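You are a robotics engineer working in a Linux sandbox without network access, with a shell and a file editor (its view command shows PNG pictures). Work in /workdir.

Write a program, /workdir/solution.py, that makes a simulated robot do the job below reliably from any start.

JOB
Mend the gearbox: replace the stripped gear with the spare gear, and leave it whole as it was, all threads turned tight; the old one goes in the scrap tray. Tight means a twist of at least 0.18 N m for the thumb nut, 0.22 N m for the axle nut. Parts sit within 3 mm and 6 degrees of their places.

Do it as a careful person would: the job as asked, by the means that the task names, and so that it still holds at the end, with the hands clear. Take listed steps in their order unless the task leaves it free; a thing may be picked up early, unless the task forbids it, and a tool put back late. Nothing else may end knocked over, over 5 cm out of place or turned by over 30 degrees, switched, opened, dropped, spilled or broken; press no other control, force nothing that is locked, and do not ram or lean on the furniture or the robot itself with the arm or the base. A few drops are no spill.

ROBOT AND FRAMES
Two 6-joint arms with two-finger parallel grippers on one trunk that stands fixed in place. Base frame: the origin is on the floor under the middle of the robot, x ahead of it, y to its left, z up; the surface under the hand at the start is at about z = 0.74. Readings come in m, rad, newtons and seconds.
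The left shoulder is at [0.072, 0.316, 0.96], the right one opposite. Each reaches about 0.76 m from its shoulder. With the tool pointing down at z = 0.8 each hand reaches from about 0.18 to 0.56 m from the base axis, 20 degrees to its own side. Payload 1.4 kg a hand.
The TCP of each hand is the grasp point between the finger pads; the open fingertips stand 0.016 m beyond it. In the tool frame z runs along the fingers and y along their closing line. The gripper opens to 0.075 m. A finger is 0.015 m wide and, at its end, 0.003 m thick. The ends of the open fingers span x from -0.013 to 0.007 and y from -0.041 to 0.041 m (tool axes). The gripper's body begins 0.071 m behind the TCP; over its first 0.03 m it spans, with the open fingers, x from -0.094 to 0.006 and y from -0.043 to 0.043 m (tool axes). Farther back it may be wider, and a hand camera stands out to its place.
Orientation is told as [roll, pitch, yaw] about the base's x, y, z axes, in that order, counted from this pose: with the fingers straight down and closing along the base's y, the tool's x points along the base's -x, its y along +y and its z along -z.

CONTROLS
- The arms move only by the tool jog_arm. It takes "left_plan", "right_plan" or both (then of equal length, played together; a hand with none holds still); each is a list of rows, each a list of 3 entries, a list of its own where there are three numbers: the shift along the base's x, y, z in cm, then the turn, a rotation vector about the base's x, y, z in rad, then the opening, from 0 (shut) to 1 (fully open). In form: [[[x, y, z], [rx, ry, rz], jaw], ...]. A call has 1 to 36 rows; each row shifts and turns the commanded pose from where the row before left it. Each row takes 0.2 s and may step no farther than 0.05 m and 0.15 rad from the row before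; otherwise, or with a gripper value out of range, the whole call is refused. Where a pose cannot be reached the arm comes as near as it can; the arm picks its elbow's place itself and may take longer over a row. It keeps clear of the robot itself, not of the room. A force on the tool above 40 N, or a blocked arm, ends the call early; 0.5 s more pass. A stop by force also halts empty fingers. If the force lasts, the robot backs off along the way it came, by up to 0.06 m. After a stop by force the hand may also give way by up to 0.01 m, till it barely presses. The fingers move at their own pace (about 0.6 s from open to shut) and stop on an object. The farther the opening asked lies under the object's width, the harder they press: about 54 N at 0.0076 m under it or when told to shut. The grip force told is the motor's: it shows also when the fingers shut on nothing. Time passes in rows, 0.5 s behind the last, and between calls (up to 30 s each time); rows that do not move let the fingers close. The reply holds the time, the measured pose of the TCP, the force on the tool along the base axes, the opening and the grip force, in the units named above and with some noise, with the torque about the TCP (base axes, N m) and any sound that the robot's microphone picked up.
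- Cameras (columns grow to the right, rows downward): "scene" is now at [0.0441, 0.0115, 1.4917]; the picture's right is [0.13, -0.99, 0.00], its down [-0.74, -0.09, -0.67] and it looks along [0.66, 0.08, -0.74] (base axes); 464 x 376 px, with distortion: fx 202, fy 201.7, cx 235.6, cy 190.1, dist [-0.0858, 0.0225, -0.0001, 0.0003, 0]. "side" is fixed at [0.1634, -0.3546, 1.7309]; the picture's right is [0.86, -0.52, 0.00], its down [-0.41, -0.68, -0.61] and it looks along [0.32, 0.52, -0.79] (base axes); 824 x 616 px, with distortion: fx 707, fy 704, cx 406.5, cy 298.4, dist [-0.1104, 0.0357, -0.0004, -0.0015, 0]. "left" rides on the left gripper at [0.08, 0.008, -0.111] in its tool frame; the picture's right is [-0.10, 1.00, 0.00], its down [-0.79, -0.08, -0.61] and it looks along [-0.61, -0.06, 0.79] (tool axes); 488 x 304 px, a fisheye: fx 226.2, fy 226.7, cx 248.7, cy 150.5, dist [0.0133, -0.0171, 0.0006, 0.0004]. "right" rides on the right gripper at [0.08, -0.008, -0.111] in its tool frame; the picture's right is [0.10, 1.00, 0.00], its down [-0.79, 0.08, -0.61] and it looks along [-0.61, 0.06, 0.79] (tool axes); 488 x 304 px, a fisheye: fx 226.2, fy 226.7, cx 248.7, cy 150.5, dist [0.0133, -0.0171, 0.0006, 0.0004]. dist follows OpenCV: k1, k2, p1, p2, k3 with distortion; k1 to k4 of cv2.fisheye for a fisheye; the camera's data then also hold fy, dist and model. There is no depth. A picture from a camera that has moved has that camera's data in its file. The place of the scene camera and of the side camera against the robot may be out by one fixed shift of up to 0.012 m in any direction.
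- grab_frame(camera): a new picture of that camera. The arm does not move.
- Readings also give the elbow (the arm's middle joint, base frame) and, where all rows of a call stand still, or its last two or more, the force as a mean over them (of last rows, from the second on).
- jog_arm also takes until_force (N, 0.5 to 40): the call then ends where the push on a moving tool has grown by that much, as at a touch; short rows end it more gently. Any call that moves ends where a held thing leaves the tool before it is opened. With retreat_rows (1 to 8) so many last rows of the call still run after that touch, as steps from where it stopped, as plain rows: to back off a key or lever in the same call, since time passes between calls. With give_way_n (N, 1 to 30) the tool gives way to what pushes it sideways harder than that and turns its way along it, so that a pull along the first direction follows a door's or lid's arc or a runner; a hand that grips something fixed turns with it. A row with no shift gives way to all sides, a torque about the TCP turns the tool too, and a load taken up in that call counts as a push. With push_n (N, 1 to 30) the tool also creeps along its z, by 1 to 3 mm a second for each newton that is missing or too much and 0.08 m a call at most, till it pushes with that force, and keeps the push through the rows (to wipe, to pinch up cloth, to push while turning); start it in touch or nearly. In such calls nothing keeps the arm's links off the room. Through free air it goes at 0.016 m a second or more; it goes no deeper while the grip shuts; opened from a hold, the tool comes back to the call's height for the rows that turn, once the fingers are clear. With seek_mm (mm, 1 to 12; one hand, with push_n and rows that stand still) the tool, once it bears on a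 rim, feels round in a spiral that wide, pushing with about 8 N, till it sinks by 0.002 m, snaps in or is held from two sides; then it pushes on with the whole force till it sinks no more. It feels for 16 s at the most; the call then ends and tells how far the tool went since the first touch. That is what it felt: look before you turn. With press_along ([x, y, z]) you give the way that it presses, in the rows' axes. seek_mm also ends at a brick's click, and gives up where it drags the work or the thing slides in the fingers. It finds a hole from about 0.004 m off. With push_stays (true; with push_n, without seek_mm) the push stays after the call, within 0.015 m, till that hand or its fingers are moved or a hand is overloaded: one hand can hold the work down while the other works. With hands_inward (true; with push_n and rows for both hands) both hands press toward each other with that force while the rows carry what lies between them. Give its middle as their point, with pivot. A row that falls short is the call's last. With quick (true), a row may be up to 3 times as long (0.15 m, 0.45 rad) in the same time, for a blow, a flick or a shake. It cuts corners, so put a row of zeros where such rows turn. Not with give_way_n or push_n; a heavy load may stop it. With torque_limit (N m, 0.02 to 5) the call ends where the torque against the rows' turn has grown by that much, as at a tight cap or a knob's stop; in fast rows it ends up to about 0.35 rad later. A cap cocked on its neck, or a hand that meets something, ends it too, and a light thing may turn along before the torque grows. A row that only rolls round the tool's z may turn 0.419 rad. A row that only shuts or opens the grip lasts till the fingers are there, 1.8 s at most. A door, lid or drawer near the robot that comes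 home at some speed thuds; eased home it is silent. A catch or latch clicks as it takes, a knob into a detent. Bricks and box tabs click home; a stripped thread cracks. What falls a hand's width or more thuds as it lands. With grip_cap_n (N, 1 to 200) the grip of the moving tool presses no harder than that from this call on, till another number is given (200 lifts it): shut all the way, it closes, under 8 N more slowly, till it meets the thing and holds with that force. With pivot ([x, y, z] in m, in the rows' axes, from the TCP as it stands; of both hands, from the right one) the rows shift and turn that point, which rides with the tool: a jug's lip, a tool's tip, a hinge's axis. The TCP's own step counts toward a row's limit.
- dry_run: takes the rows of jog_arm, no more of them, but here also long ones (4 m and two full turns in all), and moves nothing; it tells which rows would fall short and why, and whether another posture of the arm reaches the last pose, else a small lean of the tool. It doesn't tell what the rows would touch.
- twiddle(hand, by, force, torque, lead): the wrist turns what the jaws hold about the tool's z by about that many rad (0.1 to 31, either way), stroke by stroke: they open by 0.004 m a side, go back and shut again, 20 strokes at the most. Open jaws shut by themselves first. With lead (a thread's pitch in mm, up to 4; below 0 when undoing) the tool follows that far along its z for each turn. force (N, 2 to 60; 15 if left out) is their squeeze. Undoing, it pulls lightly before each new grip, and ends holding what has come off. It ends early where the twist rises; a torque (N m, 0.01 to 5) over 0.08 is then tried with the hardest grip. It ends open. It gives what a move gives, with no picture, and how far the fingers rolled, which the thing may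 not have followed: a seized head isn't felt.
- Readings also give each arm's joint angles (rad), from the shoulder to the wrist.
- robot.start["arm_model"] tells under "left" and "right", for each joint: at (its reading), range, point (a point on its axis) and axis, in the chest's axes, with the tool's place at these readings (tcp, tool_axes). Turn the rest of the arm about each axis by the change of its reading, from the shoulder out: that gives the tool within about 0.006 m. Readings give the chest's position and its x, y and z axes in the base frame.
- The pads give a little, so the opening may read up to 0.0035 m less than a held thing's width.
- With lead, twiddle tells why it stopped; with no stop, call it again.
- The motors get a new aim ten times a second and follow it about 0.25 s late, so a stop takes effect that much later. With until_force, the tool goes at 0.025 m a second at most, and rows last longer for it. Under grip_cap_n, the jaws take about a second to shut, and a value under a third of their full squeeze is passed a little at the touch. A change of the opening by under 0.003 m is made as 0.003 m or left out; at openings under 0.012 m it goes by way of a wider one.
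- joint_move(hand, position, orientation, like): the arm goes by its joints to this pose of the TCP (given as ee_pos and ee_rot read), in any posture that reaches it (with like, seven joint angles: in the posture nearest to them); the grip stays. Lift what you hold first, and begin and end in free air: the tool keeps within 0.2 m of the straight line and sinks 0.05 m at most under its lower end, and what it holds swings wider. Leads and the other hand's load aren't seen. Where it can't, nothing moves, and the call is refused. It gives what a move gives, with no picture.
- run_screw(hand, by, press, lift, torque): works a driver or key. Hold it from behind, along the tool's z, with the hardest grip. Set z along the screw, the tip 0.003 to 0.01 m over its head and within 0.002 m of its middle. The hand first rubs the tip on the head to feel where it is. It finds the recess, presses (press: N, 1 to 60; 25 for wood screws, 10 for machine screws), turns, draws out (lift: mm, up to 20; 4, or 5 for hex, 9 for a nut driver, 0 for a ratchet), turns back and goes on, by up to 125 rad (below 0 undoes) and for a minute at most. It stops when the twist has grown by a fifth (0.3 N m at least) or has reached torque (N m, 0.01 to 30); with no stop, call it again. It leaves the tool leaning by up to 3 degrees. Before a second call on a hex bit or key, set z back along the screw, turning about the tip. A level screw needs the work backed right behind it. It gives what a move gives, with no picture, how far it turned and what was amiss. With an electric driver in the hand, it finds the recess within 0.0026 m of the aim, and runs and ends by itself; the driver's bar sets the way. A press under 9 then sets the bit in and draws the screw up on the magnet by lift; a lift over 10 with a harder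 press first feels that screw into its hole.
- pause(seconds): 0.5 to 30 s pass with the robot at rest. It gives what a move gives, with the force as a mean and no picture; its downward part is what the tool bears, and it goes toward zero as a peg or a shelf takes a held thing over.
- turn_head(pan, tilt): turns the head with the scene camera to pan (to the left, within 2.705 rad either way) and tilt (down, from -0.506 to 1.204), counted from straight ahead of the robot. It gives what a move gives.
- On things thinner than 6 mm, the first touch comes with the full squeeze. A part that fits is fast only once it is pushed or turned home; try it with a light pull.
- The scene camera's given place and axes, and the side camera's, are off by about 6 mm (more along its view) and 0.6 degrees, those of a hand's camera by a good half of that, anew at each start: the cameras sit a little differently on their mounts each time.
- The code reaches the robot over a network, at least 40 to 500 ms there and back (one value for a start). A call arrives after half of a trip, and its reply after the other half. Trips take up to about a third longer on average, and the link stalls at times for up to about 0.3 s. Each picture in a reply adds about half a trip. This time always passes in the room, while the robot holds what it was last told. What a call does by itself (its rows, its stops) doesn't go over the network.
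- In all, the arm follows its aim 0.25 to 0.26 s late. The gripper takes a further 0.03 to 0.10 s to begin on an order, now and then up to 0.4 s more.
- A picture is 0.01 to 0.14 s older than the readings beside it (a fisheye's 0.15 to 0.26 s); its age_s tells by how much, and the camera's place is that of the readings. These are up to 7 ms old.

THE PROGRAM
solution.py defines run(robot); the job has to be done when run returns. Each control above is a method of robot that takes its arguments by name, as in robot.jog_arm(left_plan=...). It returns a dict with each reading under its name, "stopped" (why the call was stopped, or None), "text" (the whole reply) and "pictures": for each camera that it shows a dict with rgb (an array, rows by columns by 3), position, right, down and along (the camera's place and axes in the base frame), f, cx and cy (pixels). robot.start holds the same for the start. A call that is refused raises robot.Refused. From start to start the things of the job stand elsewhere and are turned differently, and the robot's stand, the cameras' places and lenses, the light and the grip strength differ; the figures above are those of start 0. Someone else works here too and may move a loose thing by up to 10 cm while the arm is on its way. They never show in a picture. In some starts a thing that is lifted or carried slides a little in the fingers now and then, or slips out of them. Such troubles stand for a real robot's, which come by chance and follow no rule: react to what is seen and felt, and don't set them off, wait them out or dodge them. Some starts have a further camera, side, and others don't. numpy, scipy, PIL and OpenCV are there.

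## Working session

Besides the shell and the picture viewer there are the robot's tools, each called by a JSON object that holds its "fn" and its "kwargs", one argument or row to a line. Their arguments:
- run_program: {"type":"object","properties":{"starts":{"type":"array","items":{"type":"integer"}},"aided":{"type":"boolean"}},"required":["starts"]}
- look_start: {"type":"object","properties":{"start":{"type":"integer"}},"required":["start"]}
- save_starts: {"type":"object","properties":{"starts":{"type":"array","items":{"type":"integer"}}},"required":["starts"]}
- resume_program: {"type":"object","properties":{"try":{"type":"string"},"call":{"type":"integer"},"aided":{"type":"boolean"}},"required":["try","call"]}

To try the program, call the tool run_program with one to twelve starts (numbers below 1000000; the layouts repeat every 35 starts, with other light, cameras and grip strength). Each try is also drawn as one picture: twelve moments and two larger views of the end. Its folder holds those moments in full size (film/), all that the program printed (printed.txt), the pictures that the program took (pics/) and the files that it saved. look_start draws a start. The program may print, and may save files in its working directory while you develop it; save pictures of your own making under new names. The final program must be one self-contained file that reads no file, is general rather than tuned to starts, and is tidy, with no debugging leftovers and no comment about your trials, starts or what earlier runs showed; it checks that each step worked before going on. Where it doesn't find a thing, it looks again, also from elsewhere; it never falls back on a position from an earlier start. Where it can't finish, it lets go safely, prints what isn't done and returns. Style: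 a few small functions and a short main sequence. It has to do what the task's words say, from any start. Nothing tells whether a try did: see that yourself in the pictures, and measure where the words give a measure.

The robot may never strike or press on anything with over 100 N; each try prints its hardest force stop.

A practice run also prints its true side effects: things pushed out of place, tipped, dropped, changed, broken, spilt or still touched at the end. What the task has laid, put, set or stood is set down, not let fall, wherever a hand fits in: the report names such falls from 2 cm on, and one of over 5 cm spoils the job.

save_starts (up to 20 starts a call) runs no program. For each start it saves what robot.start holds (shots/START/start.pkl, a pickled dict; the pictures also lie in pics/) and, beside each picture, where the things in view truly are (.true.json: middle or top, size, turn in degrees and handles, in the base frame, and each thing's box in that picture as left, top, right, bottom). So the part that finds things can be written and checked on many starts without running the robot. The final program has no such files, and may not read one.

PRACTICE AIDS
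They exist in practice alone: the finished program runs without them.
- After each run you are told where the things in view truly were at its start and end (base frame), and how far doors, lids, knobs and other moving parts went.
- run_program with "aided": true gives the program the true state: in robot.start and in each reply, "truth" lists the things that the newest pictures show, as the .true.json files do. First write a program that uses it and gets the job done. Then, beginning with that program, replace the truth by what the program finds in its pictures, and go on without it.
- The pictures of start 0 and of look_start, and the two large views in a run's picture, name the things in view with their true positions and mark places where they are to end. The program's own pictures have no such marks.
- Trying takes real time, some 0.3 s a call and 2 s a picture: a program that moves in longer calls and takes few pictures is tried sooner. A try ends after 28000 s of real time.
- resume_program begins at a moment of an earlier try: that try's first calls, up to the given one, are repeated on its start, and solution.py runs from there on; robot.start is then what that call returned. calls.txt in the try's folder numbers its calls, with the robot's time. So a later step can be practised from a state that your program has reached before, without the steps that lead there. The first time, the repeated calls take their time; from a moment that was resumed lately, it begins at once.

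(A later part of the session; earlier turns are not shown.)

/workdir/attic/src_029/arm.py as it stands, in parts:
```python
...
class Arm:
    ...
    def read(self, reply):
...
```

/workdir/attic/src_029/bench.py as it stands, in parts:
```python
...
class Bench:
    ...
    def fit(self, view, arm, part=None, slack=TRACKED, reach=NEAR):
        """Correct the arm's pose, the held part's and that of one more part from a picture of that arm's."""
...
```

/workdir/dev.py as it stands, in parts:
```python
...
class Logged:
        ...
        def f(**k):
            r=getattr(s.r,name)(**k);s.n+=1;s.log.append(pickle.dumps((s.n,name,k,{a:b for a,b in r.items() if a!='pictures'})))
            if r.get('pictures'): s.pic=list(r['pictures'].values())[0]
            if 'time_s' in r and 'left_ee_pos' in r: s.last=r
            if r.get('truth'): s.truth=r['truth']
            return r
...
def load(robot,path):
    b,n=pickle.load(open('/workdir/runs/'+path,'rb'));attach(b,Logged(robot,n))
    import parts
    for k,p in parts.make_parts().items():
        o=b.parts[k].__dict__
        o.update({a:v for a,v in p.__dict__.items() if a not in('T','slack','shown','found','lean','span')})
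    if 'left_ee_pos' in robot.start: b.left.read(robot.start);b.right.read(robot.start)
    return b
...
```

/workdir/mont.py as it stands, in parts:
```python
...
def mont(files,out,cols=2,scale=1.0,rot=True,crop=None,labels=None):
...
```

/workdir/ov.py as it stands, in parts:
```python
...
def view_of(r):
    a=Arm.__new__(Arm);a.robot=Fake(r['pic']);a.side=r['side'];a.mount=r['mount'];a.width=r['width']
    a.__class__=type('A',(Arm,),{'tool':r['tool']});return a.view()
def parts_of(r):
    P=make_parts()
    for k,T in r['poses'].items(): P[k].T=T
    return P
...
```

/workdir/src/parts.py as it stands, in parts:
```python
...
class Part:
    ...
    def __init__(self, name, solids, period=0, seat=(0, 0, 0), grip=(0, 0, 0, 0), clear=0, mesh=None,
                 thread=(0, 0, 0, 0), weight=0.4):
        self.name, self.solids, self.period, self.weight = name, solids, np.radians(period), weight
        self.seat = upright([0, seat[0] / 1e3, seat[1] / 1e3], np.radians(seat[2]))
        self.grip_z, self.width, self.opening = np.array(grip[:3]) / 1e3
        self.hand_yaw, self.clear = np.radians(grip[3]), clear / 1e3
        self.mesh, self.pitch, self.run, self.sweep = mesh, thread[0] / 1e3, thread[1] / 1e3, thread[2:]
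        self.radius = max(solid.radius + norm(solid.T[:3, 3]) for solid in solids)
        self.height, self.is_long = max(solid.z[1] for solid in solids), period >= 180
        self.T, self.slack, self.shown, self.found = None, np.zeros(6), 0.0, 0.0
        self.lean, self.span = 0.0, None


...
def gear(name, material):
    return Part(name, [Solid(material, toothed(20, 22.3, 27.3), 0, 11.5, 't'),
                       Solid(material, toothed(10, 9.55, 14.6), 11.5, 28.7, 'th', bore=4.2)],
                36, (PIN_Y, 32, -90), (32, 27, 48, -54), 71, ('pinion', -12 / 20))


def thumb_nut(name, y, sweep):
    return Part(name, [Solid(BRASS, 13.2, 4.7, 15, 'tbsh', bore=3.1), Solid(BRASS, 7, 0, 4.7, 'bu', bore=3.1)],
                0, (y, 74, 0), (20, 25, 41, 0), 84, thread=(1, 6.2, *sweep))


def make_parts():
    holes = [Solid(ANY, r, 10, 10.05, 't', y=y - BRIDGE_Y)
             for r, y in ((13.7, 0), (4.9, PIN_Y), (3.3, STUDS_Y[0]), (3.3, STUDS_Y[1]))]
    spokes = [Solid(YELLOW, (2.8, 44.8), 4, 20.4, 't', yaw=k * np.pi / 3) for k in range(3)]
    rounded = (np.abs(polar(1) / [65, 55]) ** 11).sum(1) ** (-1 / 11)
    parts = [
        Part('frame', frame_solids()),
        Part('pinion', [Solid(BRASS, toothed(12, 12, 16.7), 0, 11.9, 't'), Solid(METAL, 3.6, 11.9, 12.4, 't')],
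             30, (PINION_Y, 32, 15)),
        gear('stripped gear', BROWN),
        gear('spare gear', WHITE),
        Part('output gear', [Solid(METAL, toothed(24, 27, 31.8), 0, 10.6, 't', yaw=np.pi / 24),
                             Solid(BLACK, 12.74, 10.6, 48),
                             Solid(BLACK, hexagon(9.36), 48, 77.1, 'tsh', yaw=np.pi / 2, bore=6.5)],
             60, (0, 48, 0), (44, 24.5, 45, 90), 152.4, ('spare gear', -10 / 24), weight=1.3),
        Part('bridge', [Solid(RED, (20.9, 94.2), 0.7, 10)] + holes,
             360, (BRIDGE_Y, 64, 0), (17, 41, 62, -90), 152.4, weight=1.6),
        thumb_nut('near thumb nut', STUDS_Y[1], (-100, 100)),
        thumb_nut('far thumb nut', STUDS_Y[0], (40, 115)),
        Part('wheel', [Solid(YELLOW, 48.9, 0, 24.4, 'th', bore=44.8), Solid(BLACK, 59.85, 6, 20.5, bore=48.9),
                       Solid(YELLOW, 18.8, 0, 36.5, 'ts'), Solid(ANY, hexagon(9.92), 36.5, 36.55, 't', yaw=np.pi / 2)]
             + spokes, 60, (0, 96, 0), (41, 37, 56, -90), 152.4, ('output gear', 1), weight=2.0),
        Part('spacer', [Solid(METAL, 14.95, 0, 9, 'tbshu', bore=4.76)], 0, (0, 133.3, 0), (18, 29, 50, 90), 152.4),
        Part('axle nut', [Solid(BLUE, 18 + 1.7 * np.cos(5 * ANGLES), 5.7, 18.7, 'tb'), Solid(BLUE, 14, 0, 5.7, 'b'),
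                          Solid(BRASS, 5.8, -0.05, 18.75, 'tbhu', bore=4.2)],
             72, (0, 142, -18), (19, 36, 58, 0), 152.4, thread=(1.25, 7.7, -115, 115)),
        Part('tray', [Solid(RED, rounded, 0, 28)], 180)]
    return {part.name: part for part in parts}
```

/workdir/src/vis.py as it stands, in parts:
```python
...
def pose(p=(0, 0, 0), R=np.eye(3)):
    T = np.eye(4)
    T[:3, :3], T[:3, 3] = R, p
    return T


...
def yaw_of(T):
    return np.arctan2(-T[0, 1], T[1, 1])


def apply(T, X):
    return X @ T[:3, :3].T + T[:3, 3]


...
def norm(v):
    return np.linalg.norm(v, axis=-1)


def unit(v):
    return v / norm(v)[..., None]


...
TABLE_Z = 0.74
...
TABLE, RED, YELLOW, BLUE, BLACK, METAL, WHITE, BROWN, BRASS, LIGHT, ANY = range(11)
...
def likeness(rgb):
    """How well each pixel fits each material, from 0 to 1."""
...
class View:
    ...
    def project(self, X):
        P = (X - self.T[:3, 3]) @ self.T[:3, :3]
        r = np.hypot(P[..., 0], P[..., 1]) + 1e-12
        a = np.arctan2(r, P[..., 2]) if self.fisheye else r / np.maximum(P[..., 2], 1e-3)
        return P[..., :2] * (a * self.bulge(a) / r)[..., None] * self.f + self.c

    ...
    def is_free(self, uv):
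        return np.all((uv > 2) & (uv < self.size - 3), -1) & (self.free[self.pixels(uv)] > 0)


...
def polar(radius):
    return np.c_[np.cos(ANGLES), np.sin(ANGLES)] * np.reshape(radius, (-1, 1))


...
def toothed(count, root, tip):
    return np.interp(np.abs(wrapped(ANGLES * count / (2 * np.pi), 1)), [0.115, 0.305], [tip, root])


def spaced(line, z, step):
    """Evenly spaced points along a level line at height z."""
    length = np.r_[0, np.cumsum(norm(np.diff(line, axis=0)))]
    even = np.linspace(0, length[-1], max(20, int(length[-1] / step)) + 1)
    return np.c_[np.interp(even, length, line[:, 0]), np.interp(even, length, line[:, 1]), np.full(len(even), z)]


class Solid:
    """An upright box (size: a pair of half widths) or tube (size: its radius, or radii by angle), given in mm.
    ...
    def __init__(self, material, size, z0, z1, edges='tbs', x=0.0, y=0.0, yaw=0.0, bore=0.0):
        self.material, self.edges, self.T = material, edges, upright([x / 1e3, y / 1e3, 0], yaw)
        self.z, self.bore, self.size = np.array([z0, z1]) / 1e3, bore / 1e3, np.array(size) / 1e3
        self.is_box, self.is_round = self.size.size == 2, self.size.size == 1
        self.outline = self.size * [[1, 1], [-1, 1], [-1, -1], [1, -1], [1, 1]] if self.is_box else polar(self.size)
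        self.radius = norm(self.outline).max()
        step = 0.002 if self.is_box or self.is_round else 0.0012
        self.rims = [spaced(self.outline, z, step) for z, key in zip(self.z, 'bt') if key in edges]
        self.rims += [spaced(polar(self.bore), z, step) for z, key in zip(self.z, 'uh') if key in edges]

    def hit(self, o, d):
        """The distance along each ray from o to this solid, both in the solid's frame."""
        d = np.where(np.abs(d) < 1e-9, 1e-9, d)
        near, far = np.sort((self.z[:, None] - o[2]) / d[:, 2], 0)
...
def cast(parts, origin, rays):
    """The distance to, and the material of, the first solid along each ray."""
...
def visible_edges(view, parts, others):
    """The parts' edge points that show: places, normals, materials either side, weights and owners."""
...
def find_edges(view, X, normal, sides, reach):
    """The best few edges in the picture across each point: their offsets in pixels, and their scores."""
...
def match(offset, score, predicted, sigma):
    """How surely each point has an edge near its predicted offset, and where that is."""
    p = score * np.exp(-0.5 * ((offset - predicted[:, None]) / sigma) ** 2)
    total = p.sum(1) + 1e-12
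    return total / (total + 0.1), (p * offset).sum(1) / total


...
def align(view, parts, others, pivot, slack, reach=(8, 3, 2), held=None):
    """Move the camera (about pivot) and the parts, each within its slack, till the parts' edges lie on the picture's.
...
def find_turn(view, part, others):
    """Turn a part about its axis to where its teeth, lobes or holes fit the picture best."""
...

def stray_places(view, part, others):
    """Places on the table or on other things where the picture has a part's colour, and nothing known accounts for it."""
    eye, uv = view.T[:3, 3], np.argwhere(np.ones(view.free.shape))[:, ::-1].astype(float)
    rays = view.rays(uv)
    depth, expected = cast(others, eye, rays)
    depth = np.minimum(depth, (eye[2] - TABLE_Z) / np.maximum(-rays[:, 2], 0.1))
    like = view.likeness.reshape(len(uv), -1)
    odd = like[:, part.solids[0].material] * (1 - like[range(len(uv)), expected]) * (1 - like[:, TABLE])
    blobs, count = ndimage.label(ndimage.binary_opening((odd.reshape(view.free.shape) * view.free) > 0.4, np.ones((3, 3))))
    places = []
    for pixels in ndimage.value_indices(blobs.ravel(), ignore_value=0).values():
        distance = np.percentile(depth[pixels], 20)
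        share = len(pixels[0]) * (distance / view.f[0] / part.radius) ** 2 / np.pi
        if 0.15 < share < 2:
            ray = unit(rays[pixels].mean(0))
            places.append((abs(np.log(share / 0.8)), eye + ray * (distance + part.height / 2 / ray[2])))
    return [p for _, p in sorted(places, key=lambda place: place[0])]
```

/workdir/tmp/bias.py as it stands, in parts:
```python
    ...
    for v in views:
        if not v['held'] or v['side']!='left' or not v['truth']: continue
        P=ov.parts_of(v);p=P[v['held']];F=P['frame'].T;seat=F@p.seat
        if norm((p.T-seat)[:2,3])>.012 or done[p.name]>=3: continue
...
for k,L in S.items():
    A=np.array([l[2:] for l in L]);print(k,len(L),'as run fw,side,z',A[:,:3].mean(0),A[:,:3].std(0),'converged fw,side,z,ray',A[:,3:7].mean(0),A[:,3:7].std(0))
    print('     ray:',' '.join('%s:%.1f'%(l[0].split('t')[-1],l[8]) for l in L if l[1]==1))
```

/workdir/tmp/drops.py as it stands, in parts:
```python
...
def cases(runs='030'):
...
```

```bash
cd /workdir && python3 - <<'E'
import pickle,re
res=pickle.load(open('runs/031_start0/dry.pkl','rb'))
rows=[]
for y,x,yaw,lean,sf,lo,mn,wr,t in res:
    if sf>.01: continue
    body="robot's body" in t or 'meet' in t
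    m=re.search(r'row ([\d, ]+) \(',t)
    rows.append((lo,mn,wr,y,x,yaw,lean,'BODY' if body else 'ok' if 'every' in t else 'joint',m and m[1],re.findall(r'short by ([\d.]+)',t)))
for r in sorted(rows):
    if r[7]!='ok' or r[0]<.2: print('low %.3f min %.3f wrist %.3f'%r[:3],*r[3:])
print(len(rows))
E
```

```text
low 0.053 min 0.053 wrist 0.096 0.05 0.19 1.5 0.8 BODY 1, 2 ['0.043']
low 0.063 min 0.063 wrist 0.161 0.05 0.19 1.5 0.4 BODY 1, 2 ['0.022']
low 0.066 min 0.066 wrist 0.070 0.05 0.19 -1.5 -0.6 BODY 1, 2 ['0.107']
low 0.075 min 0.075 wrist 0.119 0.05 0.21 1.5 0.8 BODY 1, 2 ['0.042']
low 0.085 min 0.085 wrist 0.182 0.05 0.21 1.5 0.4 BODY 2 ['0.059']
low 0.087 min 0.087 wrist 0.095 0.05 0.21 -1.5 -0.6 BODY 1, 2 ['0.093']
low 0.098 min 0.098 wrist 0.142 0.05 0.23 1.5 0.8 BODY 1, 2 ['0.041']
low 0.106 min 0.106 wrist 0.143 0.05 0.19 0 0.8 BODY 1, 2 ['0.054']
low 0.107 min 0.107 wrist 0.203 0.05 0.23 1.5 0.4 BODY 2 ['0.039']
low 0.109 min 0.109 wrist 0.119 0.05 0.23 -1.5 -0.6 BODY 1, 2 ['0.077']
low 0.111 min 0.111 wrist 0.175 0.05 0.19 0 0.4 BODY 1, 2 ['0.046']
low 0.119 min 0.119 wrist 0.158 0.05 0.21 0 0.8 BODY 1, 2 ['0.041']
low 0.124 min 0.086 wrist 0.152 0.05 0.19 -1.5 0 BODY 1, 2 ['0.064']
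low 0.125 min 0.125 wrist 0.194 0.05 0.21 0 0.4 BODY 1, 2 ['0.02']
low 0.131 min 0.131 wrist 0.228 0.3 0.26 0 0.4 BODY 2 ['0.037']
low 0.132 min 0.132 wrist 0.176 0.05 0.26 1.5 0.8 BODY 1, 2 ['0.04']
low 0.133 min 0.133 wrist 0.173 0.05 0.23 0 0.8 BODY 1, 2 ['0.04']
low 0.139 min 0.139 wrist 0.212 0.05 0.23 0 0.4 BODY 2 ['0.051']
low 0.141 min 0.141 wrist 0.234 0.05 0.26 1.5 0.4 BODY 2 ['0.039']
low 0.142 min 0.142 wrist 0.157 0.05 0.26 -1.5 -0.6 BODY 1, 2 ['0.047']
low 0.142 min 0.142 wrist 0.188 0.3 0.19 -1.5 0.4 BODY 1, 2 ['0.031']
low 0.142 min 0.142 wrist 0.188 0.3 0.19 1.5 0.4 BODY 1, 2 ['0.03']
low 0.143 min 0.107 wrist 0.174 0.05 0.21 -1.5 0 BODY 1, 2 ['0.041']
low 0.144 min 0.144 wrist 0.193 0.3 0.19 -1.5 0 BODY 1, 2 ['0.03']
low 0.144 min 0.144 wrist 0.193 0.3 0.19 1.5 0 BODY 1, 2 ['0.03']
low 0.146 min 0.125 wrist 0.210 0.05 0.19 0 0 BODY 1, 2 ['0.038']
low 0.146 min 0.146 wrist 0.200 0.3 0.19 -1.5 -0.6 BODY 1, 2 ['0.028']
low 0.146 min 0.146 wrist 0.200 0.3 0.19 1.5 -0.6 BODY 1, 2 ['0.028']
low 0.151 min 0.116 wrist 0.217 0.05 0.19 -1.5 0.4 BODY 1, 2 ['0.048']
low 0.155 min 0.155 wrist 0.196 0.05 0.26 0 0.8 BODY 1, 2 ['0.034']
low 0.160 min 0.159 wrist 0.255 0.05 0.19 0 -0.6 BODY 1, 2 ['0.035']
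low 0.161 min 0.161 wrist 0.258 0.3 0.29 0 0.4 BODY 2 ['0.035']
low 0.162 min 0.154 wrist 0.277 0.05 0.19 -1.5 0.8 BODY 1, 2 ['0.036']
low 0.162 min 0.162 wrist 0.240 0.05 0.26 0 0.4 ok None []
low 0.162 min 0.162 wrist 0.208 0.3 0.21 -1.5 0.4 BODY 1, 2 ['0.013']
low 0.162 min 0.162 wrist 0.208 0.3 0.21 1.5 0.4 BODY 1, 2 ['0.013']
low 0.163 min 0.128 wrist 0.195 0.05 0.23 -1.5 0 BODY 1, 2 ['0.016']
low 0.164 min 0.164 wrist 0.213 0.3 0.21 -1.5 0 BODY 1, 2 ['0.011']
low 0.164 min 0.164 wrist 0.213 0.3 0.21 1.5 0 BODY 1, 2 ['0.01']
low 0.165 min 0.091 wrist 0.230 0.05 0.19 1.5 0 BODY 2 ['0.06']
low 0.166 min 0.159 wrist 0.319 0.05 0.19 1.5 -0.6 BODY 1, 2 ['0.006']
low 0.166 min 0.166 wrist 0.220 0.3 0.21 -1.5 -0.6 BODY 1, 2 ['0.011']
low 0.166 min 0.166 wrist 0.220 0.3 0.21 1.5 -0.6 BODY 1, 2 ['0.011']
low 0.167 min 0.167 wrist 0.210 0.05 0.29 1.5 0.8 BODY 1, 2 ['0.031']
low 0.167 min 0.141 wrist 0.233 0.05 0.21 0 0 BODY 1, 2 ['0.007']
low 0.170 min 0.135 wrist 0.236 0.05 0.21 -1.5 0.4 BODY 1, 2 ['0.013']
low 0.175 min 0.166 wrist 0.331 0.3 0.19 0 -0.6 ok None []
low 0.175 min 0.175 wrist 0.265 0.05 0.29 1.5 0.4 ok None []
low 0.176 min 0.176 wrist 0.193 0.05 0.29 -1.5 -0.6 ok None []
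low 0.179 min 0.179 wrist 0.221 0.05 0.29 0 0.8 ok None []
low 0.180 min 0.179 wrist 0.282 0.05 0.21 0 -0.6 ok None []
low 0.181 min 0.172 wrist 0.294 0.05 0.21 -1.5 0.8 BODY 2 ['0.018']
low 0.182 min 0.182 wrist 0.228 0.3 0.23 -1.5 0.4 ok None []
low 0.182 min 0.182 wrist 0.228 0.3 0.23 1.5 0.4 ok None []
low 0.182 min 0.092 wrist 0.234 0.3 0.19 0 0 BODY 1, 2 ['0.052']
low 0.183 min 0.113 wrist 0.249 0.05 0.21 1.5 0 ok None []
low 0.184 min 0.184 wrist 0.233 0.3 0.23 -1.5 0 ok None []
low 0.184 min 0.184 wrist 0.233 0.3 0.23 1.5 0 ok None []
low 0.185 min 0.178 wrist 0.336 0.05 0.21 1.5 -0.6 ok None []
low 0.186 min 0.186 wrist 0.240 0.3 0.23 -1.5 -0.6 ok None []
low 0.186 min 0.186 wrist 0.240 0.3 0.23 1.5 -0.6 ok None []
low 0.186 min 0.186 wrist 0.269 0.05 0.29 0 0.4 ok None []
low 0.188 min 0.157 wrist 0.255 0.05 0.23 0 0 ok None []
low 0.189 min 0.155 wrist 0.255 0.05 0.23 -1.5 0.4 BODY 2 ['0.037']
low 0.192 min 0.160 wrist 0.228 0.05 0.26 -1.5 0 BODY 2 ['0.051']
low 0.195 min 0.186 wrist 0.351 0.3 0.21 0 -0.6 ok None []
low 0.202 min 0.112 wrist 0.254 0.3 0.21 0 0 BODY 1, 2 ['0.028']
low 0.231 min 0.228 wrist 0.348 0.05 0.26 0 -0.6 joint 1 ['0.009']
101
```

```bash
cd /workdir/tmp && cat > drift.py <<'E'
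from fake import *
for d in sorted(glob.glob('/workdir/runs/02[89]*')):
    run=d.split('/')[-1];log,views=load(run)
    for nm in('output gear','spare gear'):
        vs=[v for v in views if 'spare gear' in v['mounted'] and nm in v['mounted'] and 'wheel' not in v['mounted']]
        if not vs: continue
        y=np.degrees([yaw_of(v['poses'][nm])-yaw_of(v['poses']['frame']) for v in vs]);tr=[t['yaw'] for v in vs for t in v['truth'] or [] if t['name']==nm]
        ch=[(vs[i+1]['n'],round(float(y[i+1]-y[i]))) for i in range(len(y)-1) if abs(y[i+1]-y[i])>4]
        print(run[2:],nm[:3],len(vs),'first %.0f range %.0f..%.0f last %.0f'%(y[0],y.min(),y.max(),y[-1]),'truth',tr and (tr[0],tr[-1]),ch[:6])
E
python3 drift.py; cat tplan.py
```

```text
8_start35 out 63 first 1 range -1..3 last -0 truth (-89.0, -89.0) []
8_start35 spa 69 first -91 range -95..-87 last -95 truth (-91.0, -91.0) [(895, -5)]
8_start39 out 138 first 29 range 23..29 last 24 truth (-62.0, -62.0) [(869, -5), (876, 5), (1474, -4)]
8_start39 spa 164 first -89 range -94..-79 last -94 truth (-161.0, -160.0) [(1180, 7), (1209, -8), (1461, -5)]
8_start60 out 57 first 2 range 2..18 last 4 truth (-88.0, -88.0) [(545, 11), (555, 5), (766, -15)]
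8_start60 spa 65 first -89 range -92..-78 last -79 truth (-54.0, -54.0) [(564, -6), (586, 4)]
8_start73 out 90 first 3 range 1..5 last 5 truth (-89.0, -88.0) []
8_start73 spa 98 first -90 range -100..-87 last -87 truth (-90.0, -90.0) [(771, -5), (779, 11)]
8_start84 out 100 first 1 range -3..3 last 2 truth (-89.0, -90.0) [(546, 4)]
8_start84 spa 107 first -89 range -96..-85 last -86 truth (-53.0, -53.0) [(822, -6), (825, 7)]
9_start105 out 61 first 1 range -0..4 last 4 truth (-90.0, -90.0) [(866, 4)]
9_start105 spa 68 first -92 range -109..-86 last -106 truth (-92.0, -92.0) [(841, -6), (845, -11), (853, 5)]
9_start73 out 60 first 0 range -2..10 last -1 truth (-90.0, -90.0) [(893, 7), (901, -6)]
9_start73 spa 66 first -90 range -92..-89 last -90 truth (-91.0, -91.0) []
9_start74 out 79 first 0 range -1..23 last 3 truth (-91.0, -88.0) [(814, 13), (934, -16), (943, -4)]
9_start74 spa 84 first -90 range -96..-79 last -80 truth (-162.0, -162.0) [(829, 5)]
9_start96 out 85 first -2 range -5..-0 last -4 truth (-93.0, -93.0) []
9_start96 spa 95 first -89 range -91..-75 last -80 truth (90.0, 91.0) [(761, 13), (854, -4), (1175, 9)]
import sys;sys.path.insert(0,'/workdir/src')
from job import *
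import pickle,json,glob,time
class Rb: pass
def things(s):
    T={}
    for f in glob.glob(f'/workdir/shots/{s}/pics/*.true.json'):
        for t in json.load(open(f))['things']:
            T.setdefault(t['name'],t)
    return T
ims=[]
for s in (list(map(int,sys.argv[1:])) or range(35)):
    r=Rb();r.start=pickle.load(open(f'/workdir/shots/{s}/start.pkl','rb'));b=Bench(r);P=b.parts;T=things(s)
    c=lambda t:t.get('centre',t.get('top'))
    b.frame.T=upright([*c(T['drive wheel'])[:2],.74])
    for p in P.values(): p.T=b.seat(p)
    if 'spare gear' in T: P['spare gear'].T=upright([*c(T['spare gear'])[:2],.74])
    else: P['spare gear'].T=None
    P['tray'].T=upright([*c(T['scrap tray'])[:2],.74],np.radians(T['scrap tray']['yaw']))
    t0=time.time();out=[]
    def hold(p,arm,yaw,lean=0):
        tool=grasp_pose(p,p.T[:3,3],yaw,lean);arm.reading=tool;b.held=p;b.holder=arm;b.in_hand=inv(tool)@p.T;arm.point=b.in_hand[:3,3].copy()
    def drop(arm,T): b.held.T=T;b.held=None;arm.point=np.zeros(3)
    D=lambda a:int(round(np.degrees(a)))
    try:
        for n in('axle nut','spacer','wheel','near thumb nut','far thumb nut','bridge','output gear'):
            p=P[n];p.pitch and plan_strokes(b,p);p.pitch and out.append('%d:%d..%d'%tuple(map(D,(p.lean,*p.span))));hold(p,b.left,p.span[1] if p.pitch else b.hand_yaw(p),p.lean);drop(b.left,free_spot(b,b.left,b.left,p.lean))
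        p=P['stripped gear'];hold(p,b.left,b.hand_yaw(p))
        arm,yaw,lean=way_into_tray(b,p,raised(P['tray'].T,.004));out.append(f'tray {arm.side} {D(yaw)} lean {D(lean)}')
        if arm is not b.left or lean: drop(b.left,free_spot(b,b.left,arm,lean));out.append(str(p.T[:2,3].round(2)))
        im=height_map(b.standing(),0);b.held=None;p.T=raised(P['tray'].T,.004)
        for n in('spare gear','output gear','bridge','far thumb nut','near thumb nut','wheel','spacer','axle nut'):
            p=P[n];g=choose_grasp(b,p,b.left,p.lean)
            if g is None: out.append(n+' NO GRASP');continue
            if not g[3]:
                out.append(f'{n} relay {g[0].side} {D(g[1])} lean {D(g[2])}');hold(p,g[0],g[1],g[2]);drop(g[0],free_spot(b,g[0],b.left,0));out.append(str(p.T[:2,3].round(2)))
            p.T=b.seat(p)
        im=np.clip((im-.74)*2500+50*(im>.741),0,255).astype(np.uint8)[90:380,170:700][::-1,::-1].copy();cv2.putText(im,str(s),(5,20),0,.7,255,2);ims.append(np.pad(im,1,constant_values=128))
    except Failed as e:
        out.append('FAILED '+str(e));im=height_map(b.standing(),0);im=np.clip((im-.74)*2500+50*(im>.741),0,255).astype(np.uint8)[90:380,170:700][::-1,::-1].copy();ims.append(np.pad(im,1,constant_values=128));print({k:p.T[:2,3].round(2) for k,p in P.items()})
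    print(s,b.frame.T[:2,3],'%.0fs'%(time.time()-t0),*out,flush=True)
while len(ims)%4: ims.append(ims[0]*0)
cv2.imwrite('/workdir/tmp/a.png',cv2.resize(np.vstack([np.hstack(ims[i:i+4]) for i in range(0,len(ims),4)]),None,fx=.6,fy=.6,interpolation=cv2.INTER_AREA))
```

```bash
cd /workdir && python3 - <<'E'
def edit(path,pairs):
    s=open(path).read()
    for a,b in pairs:
        assert s.count(a)==1,(path,a,s.count(a))
        s=s.replace(a,b)
    open(path,'w').write(s)
s=open('src/vis.py').read();s=s[:s.index('\n\ndef stray_places')]
s+='''

def stray_places(view, part, others):
    """Places, on the table or on other things, where the picture has a part's colour and nothing known accounts for it."""
    eye, body = view.T[:3, 3], part.solids[0]
    rays = view.rays(np.argwhere(np.ones_like(view.free))[:, ::-1].astype(float))
    depth, expected = cast(others, eye, rays)
    depth = np.minimum(depth, (eye[2] - TABLE_Z) / np.maximum(-rays[:, 2], 0.1))
    like = view.likeness.reshape(len(rays), -1)
    odd = like[:, body.material] * (1 - like[range(len(rays)), expected]) * (1 - like[:, TABLE])
    blobs = ndimage.label(ndimage.binary_opening(odd.reshape(view.free.shape) * view.free > 0.4, np.ones((3, 3))))[0]
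    for pixels in ndimage.value_indices(blobs.ravel(), ignore_value=0).values():
        distance, ray = np.percentile(depth[pixels], 20), unit(rays[pixels].mean(0))
        if 0.15 < len(pixels[0]) * (distance / view.f[0]) ** 2 / cv2.contourArea(body.outline.astype(np.float32)) < 2.5:
            yield eye + ray * (distance + min(part.height / 2, 0.02) / ray[2])


def colour_gain(view, part, others):
    """By how much the part's outline holds its own colours rather than those of what would show without it."""
    eye, uv = view.T[:3, 3], view.project(apply(part.T, part.points[::5]))
    uv = uv[view.is_free(uv)]
    (near, own), (far, other) = (cast(things, eye, view.rays(uv)) for things in ([part], others))
    like, shows = view.likeness[view.pixels(uv)], np.flatnonzero(near < far)
    return (like[shows, own[shows]] - like[shows, other[shows]]).sum() / (len(shows) + 5)


def lies(part, p, eye):
    """Poses, upright and upside down first, in which a part may lie at a place that was seen from eye."""
    turns = np.arange(8 if part.is_long else 1) * np.pi / 8
    for tilt, count in zip(np.radians([0, 180, 35, 65, 90, 115, 145]), (1, 1, 6, 8, 12, 8, 6)):
        ways = np.arange(count) * 2 * np.pi / count
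        for R in Rot.from_euler('ZYZ', list(product(ways, [tilt], turns))).as_matrix():
            T = pose(R=R) @ pose([0, 0, -part.height / 2])
            rise = -apply(T, part.points)[:, 2].min() - min(part.height / 2, 0.02)
            yield pose(p + (p - eye) * rise / (p - eye)[2]) @ T


def find_lie(views, part, p, others):
    """Fit a part that lies in any way near p to these pictures; whether they all show it."""
    def score(T, views, slack, reach):
        part.T, part.slack, scores = T, np.repeat(slack, 3), []
        for view in views:
            align(view, [part], others, view.T[:3, 3], np.zeros(6), reach)
            scores.append((part.found * np.sqrt(part.shown), part.found, colour_gain(view, part, others)))
        return np.array(scores), part.T

    def rank(fit):
        return -fit[0][:, 0] @ (1 + fit[0][:, 2])

    fits = []
    for view in views:
        for q in sorted(stray_places(view, part, others), key=lambda q: norm(q - p))[:1]:
            reach = (int(max(4, 0.35 * view.f[0] * part.radius / norm(q - view.T[:3, 3]))), 4, 2)
            rough = [score(T, [view], (0.005, 0.2), reach) for T in lies(part, q, view.T[:3, 3]) if norm(q - p) < 0.05]
            for _, part.T in rough[:2] + sorted(rough[2:], key=rank)[:6]:
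                find_turn(view, part, others)
                fits.append(score(score(part.T, views, (0.003, 0.1), (4, 2))[1], views, (0.002, 0.05), (3, 2)))
    scores, part.T = min(fits, key=rank, default=(np.zeros((1, 3)), None))
    return scores[:, 1].mean() > 0.35 and scores[:, 2].max() > 0.3
'''
open('src/vis.py','w').write(s)
edit('src/vis.py',[('''        self.rims += [spaced(polar(self.bore), z, step) for z, key in zip(self.z, 'uh') if key in edges]
''','''        self.rims += [spaced(polar(self.bore), z, step) for z, key in zip(self.z, 'uh') if key in edges]
        scales = np.linspace(self.bore / self.radius, 1, int((self.radius - self.bore) / 0.003) + 2)
        rings = [(scale, z) for scale in scales for z in self.z] + [(1, z) for z in np.arange(*self.z, 0.003)[1:]]
        self.points = apply(self.T, np.vstack([spaced(self.outline * scale, z, 0.003) for scale, z in rings]))
''')])
edit('src/parts.py',[('''        self.T, self.slack, self.shown, self.found = None, np.zeros(6), 0.0, 0.0
        self.lean, self.span = 0.0, None
''','''        self.points = np.vstack([solid.points for solid in solids])
        self.waist = np.array([0, 0, min(self.grip_z - 0.008, self.height - 0.005)])
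        self.T, self.slack, self.shown, self.found, self.upset = None, np.zeros(6), 0.0, 0.0, False
        self.lean, self.span, self.turn = 0.0, None, 0.0
'''),
("""Solid(BRASS, 7, 0, 4.7, 'bu', bore=3.1)],""","""Solid(BRASS, 7, 0, 4.7, 'bu', bore=3.1),
                       Solid(BLACK, 3.1, 0.3, 14.7, '')],"""),
("""Solid(BRASS, 5.8, -0.05, 18.75, 'tbhu', bore=4.2)]""","""Solid(BRASS, 5.8, -0.05, 18.75, 'tbhu', bore=4.2), Solid(BLACK, 4.2, -0.02, 18.72, '')]"""),
("""[Solid(material, toothed(20, 22.3, 27.3), 0, 11.5, 't'),""","""[Solid(material, toothed(20, 22.3, 27.3), 0, 11.5, 'tu', bore=4.2),""")])
E
cd tmp && cat > tlie.py <<'E'
from drops import *
import ov,time,vis
for run,log,r,t,vs,sc in cases():
    if len(sys.argv)>1 and not any(a in r['name'] for a in sys.argv[1:]) or not t or len(vs)<7: continue
    Vs=[ov.view_of(v) for v in vs];P=ov.parts_of(vs[0]);p=P[r['name']];others=[q for q in P.values() if q.T is not None and q is not p]
    F=P['frame'].T;ax=[x for kk in log for x in (log[kk][3].get('truth') or []) if x['name']=='output gear'][0]['centre']
    c=apply(F,np.array(t['centre'])-[*ax[:2],.74]);t0=time.time()
    votes=sum(any(norm(q-c)<.04 for q in stray_places(V,p,others)) for V in Vs[:5])
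    ok=find_lie(Vs[5:],p,c,others)
    print(run[-2:],p.name,'votes',votes,ok,'tilt',t['tilt'],p.T is not None and '%.0f e%.1f f %.2f col %.2f'%(np.degrees(np.arccos(np.clip(p.T[2,2],-1,1))),norm(apply(p.T,np.array([0,0,p.height/2]))-c)*1e3,p.found,colour_gain(Vs[-1],p,others)),'%.0fs'%(time.time()-t0),flush=True)
E
python3 tlie.py
```

```text
37 axle nut votes 5 True tilt 180 179 e2.9 f 0.49 col 0.36 6s
38 axle nut votes 3 True tilt 15 15 e0.8 f 0.45 col 0.47 7s
38 near thumb nut votes 2 True tilt 0 1 e2.3 f 0.64 col 0.70 3s
42 axle nut votes 4 True tilt 0 1 e1.8 f 0.69 col 0.51 5s
42 spacer votes 5 False tilt 92 6 e3.7 f 0.42 col -0.05 4s
42 near thumb nut votes 4 True tilt 0 2 e1.4 f 0.66 col 0.75 3s
43 spacer votes 3 True tilt 93 99 e2.7 f 0.39 col 0.14 4s
45 axle nut votes 3 True tilt 0 1 e3.7 f 0.54 col 0.68 5s
45 spacer votes 5 True tilt 11 167 e0.7 f 0.50 col 0.61 4s
45 far thumb nut votes 4 True tilt 0 0 e0.7 f 0.55 col 0.57 3s
45 bridge votes 1 True tilt 63 63 e2.1 f 0.72 col 0.67 28s
45 output gear votes 3 False tilt 108 105 e14.2 f 0.19 col 0.45 8s
46 axle nut votes 3 True tilt 53 53 e0.8 f 0.37 col 0.70 8s
46 near thumb nut votes 5 True tilt 90 91 e2.2 f 0.50 col 0.74 4s
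48 axle nut votes 4 True tilt 0 1 e0.5 f 0.50 col 0.64 6s
48 spacer votes 0 False tilt 0 False 1s
48 wheel votes 3 True tilt 180 1 e15.6 f 0.69 col 0.86 12s
48 near thumb nut votes 3 True tilt 180 179 e3.7 f 0.68 col 0.75 3s
51 axle nut votes 4 True tilt 21 20 e0.6 f 0.43 col 0.56 7s
51 near thumb nut votes 5 True tilt 0 1 e0.8 f 0.55 col 0.79 4s
53 axle nut votes 5 True tilt 0 2 e1.1 f 0.50 col 0.45 7s
53 spacer votes 3 True tilt 180 5 e2.0 f 0.66 col 0.62 3s
55 axle nut votes 3 True tilt 126 122 e0.6 f 0.51 col 0.51 7s
55 spacer votes 5 True tilt 170 169 e0.5 f 0.52 col 0.50 4s
55 near thumb nut votes 5 True tilt 0 2 e0.4 f 0.63 col 0.73 3s
55 output gear votes 1 False tilt 0 False 0s
```

```bash
cd /workdir/tmp && cat > tlie2.py <<'E'
from drops import *
import ov,time,vis
ims=[];lab=[]
for run,log,r,t,vs,sc in cases():
    if (run[-2:],r['name'][:4]) not in [tuple(a.split(':')) for a in sys.argv[1:]]: continue
    Vs=[ov.view_of(v) for v in vs];P=ov.parts_of(vs[0]);p=P[r['name']];others=[q for q in P.values() if q.T is not None and q is not p]
    F=P['frame'].T;ax=[x for kk in log for x in (log[kk][3].get('truth') or []) if x['name']=='output gear'][0]['centre']
    c=apply(F,np.array(t['centre'])-[*ax[:2],.74]);ok=find_lie(Vs[5:],p,c,others)
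    for V in Vs[5:]:
        p.slack=np.repeat([.002,.03],3);align(V,[p],others,V.T[:3,3],np.zeros(6),(3,2));uv=V.project(c);h=int(226*(p.radius*1.3+.008)/norm(c-V.T[:3,3]));s=150/h
        im=(255*np.clip(V.rgb[...,::-1]/235,0,1)**.7).astype(np.uint8);M=np.array([[s,0,150-uv[0]*s],[0,s,150-uv[1]*s]]);im=cv2.warpAffine(im,M,(300,300),flags=cv2.INTER_CUBIC)
        X,n,sides,weight,_=visible_edges(V,[p],others);w,_=match(*find_edges(V,X,n,sides,2),np.zeros(len(X)),.6)
        for q,ww,we in zip(V.project(X),w,weight): cv2.circle(im,tuple(np.round(M@[*q,1]).astype(int)),2 if we>.45 else 1,(0,255,0) if ww>.5 else (0,0,255) if ww<.2 else (0,160,255),-1)
        ims.append(im);lab.append('%s %.2f'%(run[-2:],p.found))
ov.M.mont(ims,'/workdir/tmp/a.png',6,1,labels=lab)
E
python3 tlie2.py 37:axle 42:axle 45:outp 48:near 55:near 42:spac
```

```text
(no output)
```

View /workdir/tmp/a.png

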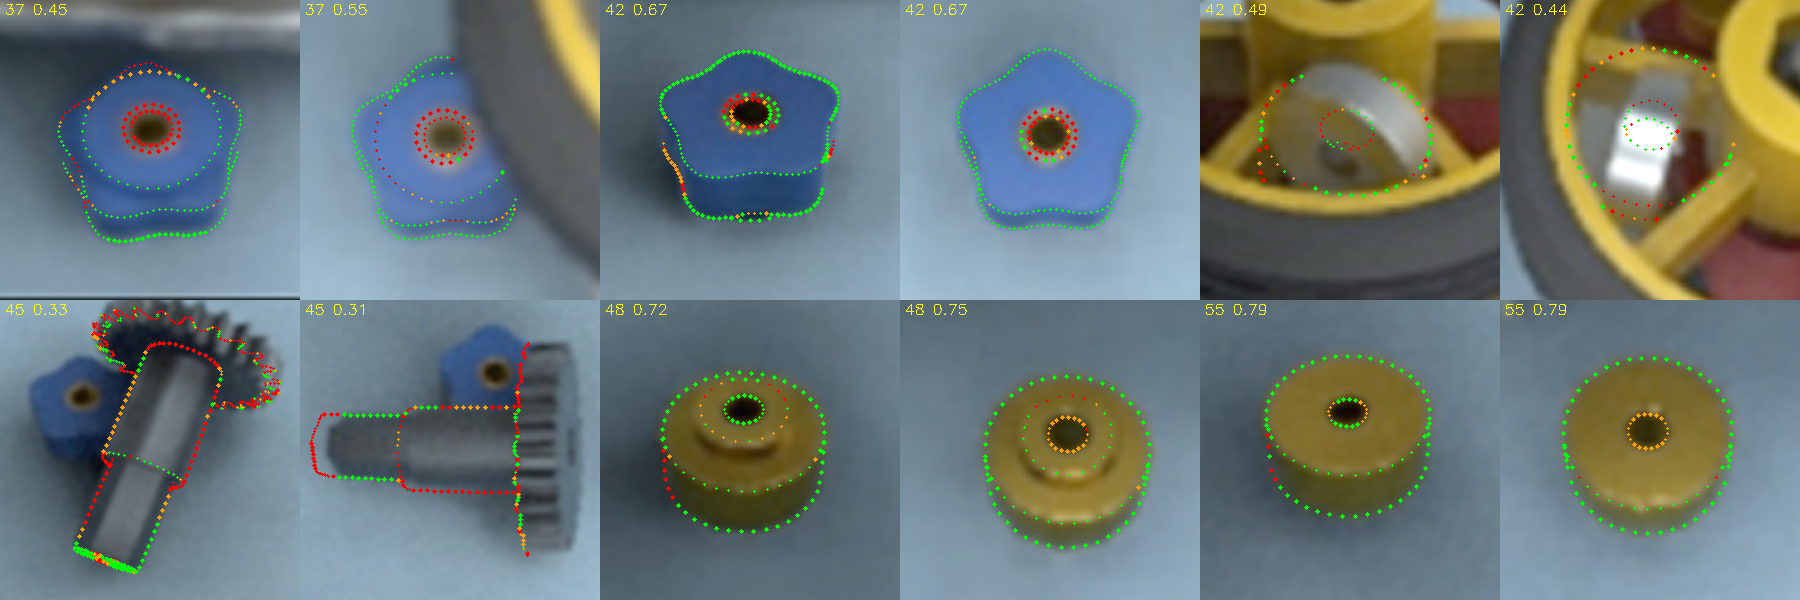

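```bash
cd /workdir && cat > tmp/ed.py <<'E'
def edit(path,pairs):
    s=open('/workdir/'+path).read()
    for a,b in pairs:
        assert s.count(a)==1,(path,a,s.count(a))
        s=s.replace(a,b)
    open('/workdir/'+path,'w').write(s)
def between(path,start,end,new):
    """replace from the line beginning with start up to (not including) the one beginning with end"""
    s=open('/workdir/'+path).read();i=s.index('\n'+start)+1;j=s.index('\n'+end,i)+1 if end else len(s)
    open('/workdir/'+path,'w').write(s[:i]+new+s[j:])
E
cd tmp && python3 - <<'E'
from ed import *
edit('src/parts.py',[("Solid(BLACK, 3.1, 0.3, 14.7, '')","Solid(ANY, 3.1, 0.3, 14.7, '')"),
("""Solid(BRASS, 5.8, -0.05, 18.75, 'tbhu', bore=4.2), Solid(BLACK, 4.2, -0.02, 18.72, '')]""","""Solid(ANY, 4.7, -0.05, 18.75, 'tb')]"""),
("Solid(METAL, toothed(24, 27, 31.8), 0, 10.6, 't', yaw","Solid(METAL, toothed(24, 27, 31.8), 0, 10.6, 'tb', yaw")])
between('src/vis.py','def lies','XXXX' and None,'''def lies(part, middle):
    """Poses, upright and upside down first, in which a part may lie about its middle."""
    turns = np.arange(8 if part.is_long else 1) * np.pi / 8
    for tilt, count in zip(np.radians([0, 180, 35, 65, 90, 115, 145]), (1, 1, 6, 8, 12, 8, 6)):
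        for angles in product(np.arange(count) * 2 * np.pi / count, [tilt], turns):
            yield pose(middle, Rot.from_euler('ZYZ', angles).as_matrix()) @ pose([0, 0, -part.height / 2])


def fit_lie(views, part, T, others, slack, reach):
    """Fit a part to each picture in turn, beginning at T; its score, its pose and whether the pictures bear that out."""
    part.T, part.slack, scores = T, np.repeat(slack, 3), []
    for view in views:
        ray, gap = part.T[:3, 3] - view.T[:3, 3], apply(part.T, part.points)[:, 2].min() - TABLE_Z
        if gap < 0.02:
            part.T = pose(-ray * gap / ray[2]) @ part.T
        align(view, [part], others, view.T[:3, 3], np.zeros(6), reach)
        scores.append((part.found, np.sqrt(part.shown), colour_gain(view, part, others)))
    found, size, colour = np.transpose(scores)
    return (found * size) @ (1 + colour), part.T, found.mean() > 0.35 and colour.max() > 0.3


def find_lie(views, part, p, others):
    """The pose of a part that lies in any way near p, if these pictures show it."""
    fits = []
    for view in views:
        q = min(stray_places(view, part, others), key=lambda q: norm(q - p), default=p + 1)
        if norm(q - p) < 0.05:
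            reach = (int(max(4, 0.35 * view.f[0] * part.radius / norm(q - view.T[:3, 3]))), 4, 2)
            rough = [fit_lie([view], part, T, others, (0.005, 0.2), reach) for T in lies(part, q)]
            for _, part.T, _ in rough[:2] + sorted(rough[2:], key=lambda fit: -fit[0])[:6]:
                find_turn(view, part, others)
                T = fit_lie(views, part, part.T, others, (0.003, 0.1), (4, 2))[1]
                fits.append(fit_lie(views, part, T, others, (0.002, 0.05), (3, 2)))
    _, T, borne_out = max(fits, key=lambda fit: fit[0], default=(0, None, False))
    return T if borne_out else None
''')
s=open('tlie.py').read().replace("ok=find_lie(Vs[5:],p,c,others)","p.T=find_lie(Vs[5:],p,c,others);ok=p.T is not None and round(fit_lie(Vs[5:],p,p.T,others,(.001,.01),(2,))[0],1)");open('tlie.py','w').write(s)
s=open('tlie2.py').read().replace("ok=find_lie(Vs[5:],p,c,others)","T=find_lie(Vs[5:],p,c,others);p.T=p.T if T is None else T");open('tlie2.py','w').write(s)
E
python3 tlie.py > o1.txt & python3 bias.py; wait; cat o1.txt
```

```text
spare gear 24 as run fw,side,z [ 1.  -0.1 -0.5] [0.3 0.3 0.4] converged fw,side,z,ray [ 1.1 -0.1 -0.6  1.1] [0.4 0.3 0.5 0.5]
     ray: 36:0.2 41:-0.1 35:1.6 39:1.4 60:1.4 73:0.6 84:2.2 105:1.5 73:0.3 74:1.4
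output gear 30 as run fw,side,z [0.1 0.4 1.6] [1.5 0.8 0.5] converged fw,side,z,ray [ 0.2  0.4  1.7 -1.4] [1.5 0.8 0.6 1. ]
     ray: 36:-1.8 41:-5.2 35:-1.0 39:-0.7 60:0.9 73:-1.7 84:-0.7 105:-1.2 73:-2.7 74:-0.9 96:-0.7
bridge 29 as run fw,side,z [-0.7  0.1  1.4] [2.1 1.  1.7] converged fw,side,z,ray [-0.7  0.   1.4 -1.6] [2.1 1.1 1.7 2.1]
     ray: 36:-1.4 41:-0.1 35:-0.8 39:-1.8 60:0.9 73:-3.1 84:-3.5 105:-0.7 73:-2.0 74:0.1 96:-0.9
far thumb nut 25 as run fw,side,z [-0.5 -0.1  1. ] [0.6 0.4 0.7] converged fw,side,z,ray [-0.2 -0.2  0.4 -0.4] [0.7 0.4 0.7 0.9]
     ray: 36:-1.8 41:-1.2 35:-0.2 39:-0.4 60:-1.5 73:0.1 84:0.8 105:-0.1 73:0.7 74:-0.2 96:1.0
near thumb nut 29 as run fw,side,z [-1.1  0.5  2.4] [1.1 0.5 0.6] converged fw,side,z,ray [-0.9  0.4  1.9 -2.1] [1.6 0.6 0.9 1.5]
     ray: 36:-1.2 41:-1.5 35:-0.7 39:-1.3 60:-1.1 73:-1.9 84:-1.3 105:-1.2 73:-2.9 74:-3.7 96:-5.5
wheel 25 as run fw,side,z [-0.5  0.3  1.6] [2.1 0.8 1.5] converged fw,side,z,ray [-0.5  0.3  1.6 -1.6] [2.1 0.8 1.5 1.3]
     ray: 36:-3.0 41:-2.4 35:-1.0 39:-4.6 60:-0.1 73:-0.7 84:-0.7 105:-0.4 73:-1.7 74:-4.4 96:-0.5
spacer 25 as run fw,side,z [-0.2 -0.1  2.1] [1.1 0.5 1.8] converged fw,side,z,ray [-0.2 -0.1  2.1 -1.9] [0.8 0.5 1.6 1.7]
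     ray: 36:-1.7 41:-0.7 35:-1.1 39:-0.3 60:-0.5 73:-2.1 84:-1.1 105:0.1 73:1.3 74:-2.6 96:-3.3
axle nut 23 as run fw,side,z [0.5 0.  0.4] [0.5 0.5 0.5] converged fw,side,z,ray [ 1.3  0.  -0.3  1. ] [0.9 0.5 0.6 1. ]
     ray: 36:0.5 41:0.5 35:-0.1 39:1.0 60:0.1 73:0.1 84:0.8 105:1.3 73:2.8 74:0.7 96:1.7
37 axle nut votes 5 15.4 tilt 180 173 e3.0 f 0.67 col 0.54 5s
38 axle nut votes 3 20.7 tilt 15 14 e0.7 f 0.71 col 0.59 7s
38 near thumb nut votes 2 16.0 tilt 0 1 e0.8 f 0.83 col 0.89 3s
42 axle nut votes 4 23.5 tilt 0 2 e0.9 f 0.80 col 0.71 5s
42 spacer votes 5 False tilt 92 False 4s
42 near thumb nut votes 4 24.7 tilt 0 1 e0.9 f 0.85 col 0.91 3s
43 spacer votes 3 7.7 tilt 93 79 e1.2 f 0.54 col 0.16 4s
45 axle nut votes 3 23.8 tilt 0 0 e2.0 f 0.70 col 0.80 5s
45 spacer votes 5 18.2 tilt 11 168 e0.6 f 0.60 col 0.59 4s
45 far thumb nut votes 4 19.2 tilt 0 1 e0.7 f 0.80 col 0.87 3s
45 bridge votes 1 33.9 tilt 63 63 e0.6 f 0.70 col 0.68 27s
45 output gear votes 3 False tilt 108 False 8s
46 axle nut votes 3 18.6 tilt 53 50 e0.8 f 0.69 col 0.76 7s
46 near thumb nut votes 5 13.0 tilt 90 91 e1.0 f 0.60 col 0.78 3s
48 axle nut votes 4 23.5 tilt 0 1 e0.4 f 0.79 col 0.75 5s
48 spacer votes 0 False tilt 0 False 1s
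48 wheel votes 3 6.1 tilt 180 1 e11.3 f 0.08 col 0.54 12s
48 near thumb nut votes 3 17.2 tilt 180 179 e3.5 f 0.83 col 0.90 3s
51 axle nut votes 4 18.0 tilt 21 20 e0.6 f 0.70 col 0.65 7s
51 near thumb nut votes 5 22.1 tilt 0 0 e0.8 f 0.75 col 0.84 3s
53 axle nut votes 5 20.9 tilt 0 2 e1.5 f 0.69 col 0.58 6s
53 spacer votes 3 20.0 tilt 180 2 e1.6 f 0.77 col 0.60 3s
55 axle nut votes 3 14.9 tilt 126 125 e0.6 f 0.64 col 0.57 6s
55 spacer votes 5 15.9 tilt 170 170 e0.6 f 0.64 col 0.43 4s
55 near thumb nut votes 5 25.1 tilt 0 1 e0.5 f 0.87 col 0.89 3s
55 output gear votes 1 False tilt 0 False 0s
```

```bash
cd /workdir/tmp && sed -e "s/if not v\['held'\] or/if v['held']!='axle nut' or/" -e "s/P=ov.parts_of(v);p=P\[v\['held'\]\]/P=ov.parts_of(v);p=P[v['held']];p.solids[2:]=EXTRA/" -e "s/^S=coll/EXTRA=eval(sys.argv[1])\nS=coll/" -e "s/A\[:,3:7\].std(0))/A[:,3:7].std(0),A[:,7].mean().round(2))/" bias.py > bias2.py
(for e in "[Solid(ANY,4.2,-.05,18.75,'tb')]" "[Solid(ANY,5.8,-.05,18.75,'tb')]" "[Solid(ANY,5.3,-.05,18.75,'tb')]" "[]"; do python3 bias2.py "$e" | head -1 | cut -c60-; done) > o2.txt &
sed -i 's/^    return T if borne_out else None/    return T if borne_out or globals().get("FORCE") else None/' ../src/vis.py; sed -i 's/^ims=\[\];lab/vis.FORCE=1;ims=[];lab/' tlie2.py; python3 tlie2.py 45:outp 42:spac 43:spac; sed -i 's/ or globals().get("FORCE")//' ../src/vis.py; wait; cat o2.txt
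```

```text
nverged fw,side,z,ray [ 1.3 -0.  -0.3  1. ] [0.8 0.5 0.5 0.8] 0.66
nverged fw,side,z,ray [ 1.  -0.1  0.1  0.5] [0.6 0.5 0.4 0.6] 0.76
nverged fw,side,z,ray [1.  0.  0.1 0.5] [0.8 0.6 0.6 0.9] 0.73
nverged fw,side,z,ray [ 1.3 -0.  -0.2  0.9] [0.8 0.5 0.5 0.9] 0.78
```

View /workdir/tmp/a.png

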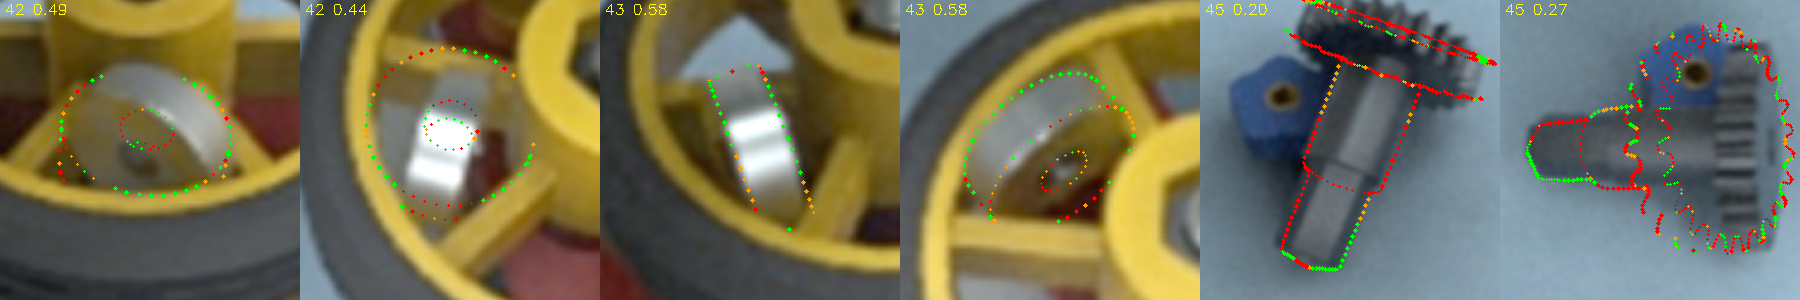

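```bash
cd /workdir/tmp && python3 - <<'E'
from ed import *
edit('src/parts.py',[("Solid(ANY, 4.7, -0.05, 18.75, 'tb')","Solid(ANY, 5.8, -0.05, 18.75, 'tb')"),
("0, 10.6, 'tb', yaw","0, 10.6, 'tbs', yaw"),
("""        self.waist = np.array""","""        self.middle = self.points.mean(0)
        self.waist = np.array""")])
edit('src/vis.py',[(".as_matrix()) @ pose([0, 0, -part.height / 2])",".as_matrix()) @ pose(-part.middle)"),
("min(part.height / 2, 0.02) / ray[2]","part.middle[2] / ray[2]")])
E
sed -i 's/^    return T if borne_out else None/    return T if borne_out or globals().get("FORCE") else None/' ../src/vis.py; python3 tlie2.py 45:outp; sed -i 's/ or globals().get("FORCE")//' ../src/vis.py
```

```text
(no output)
```

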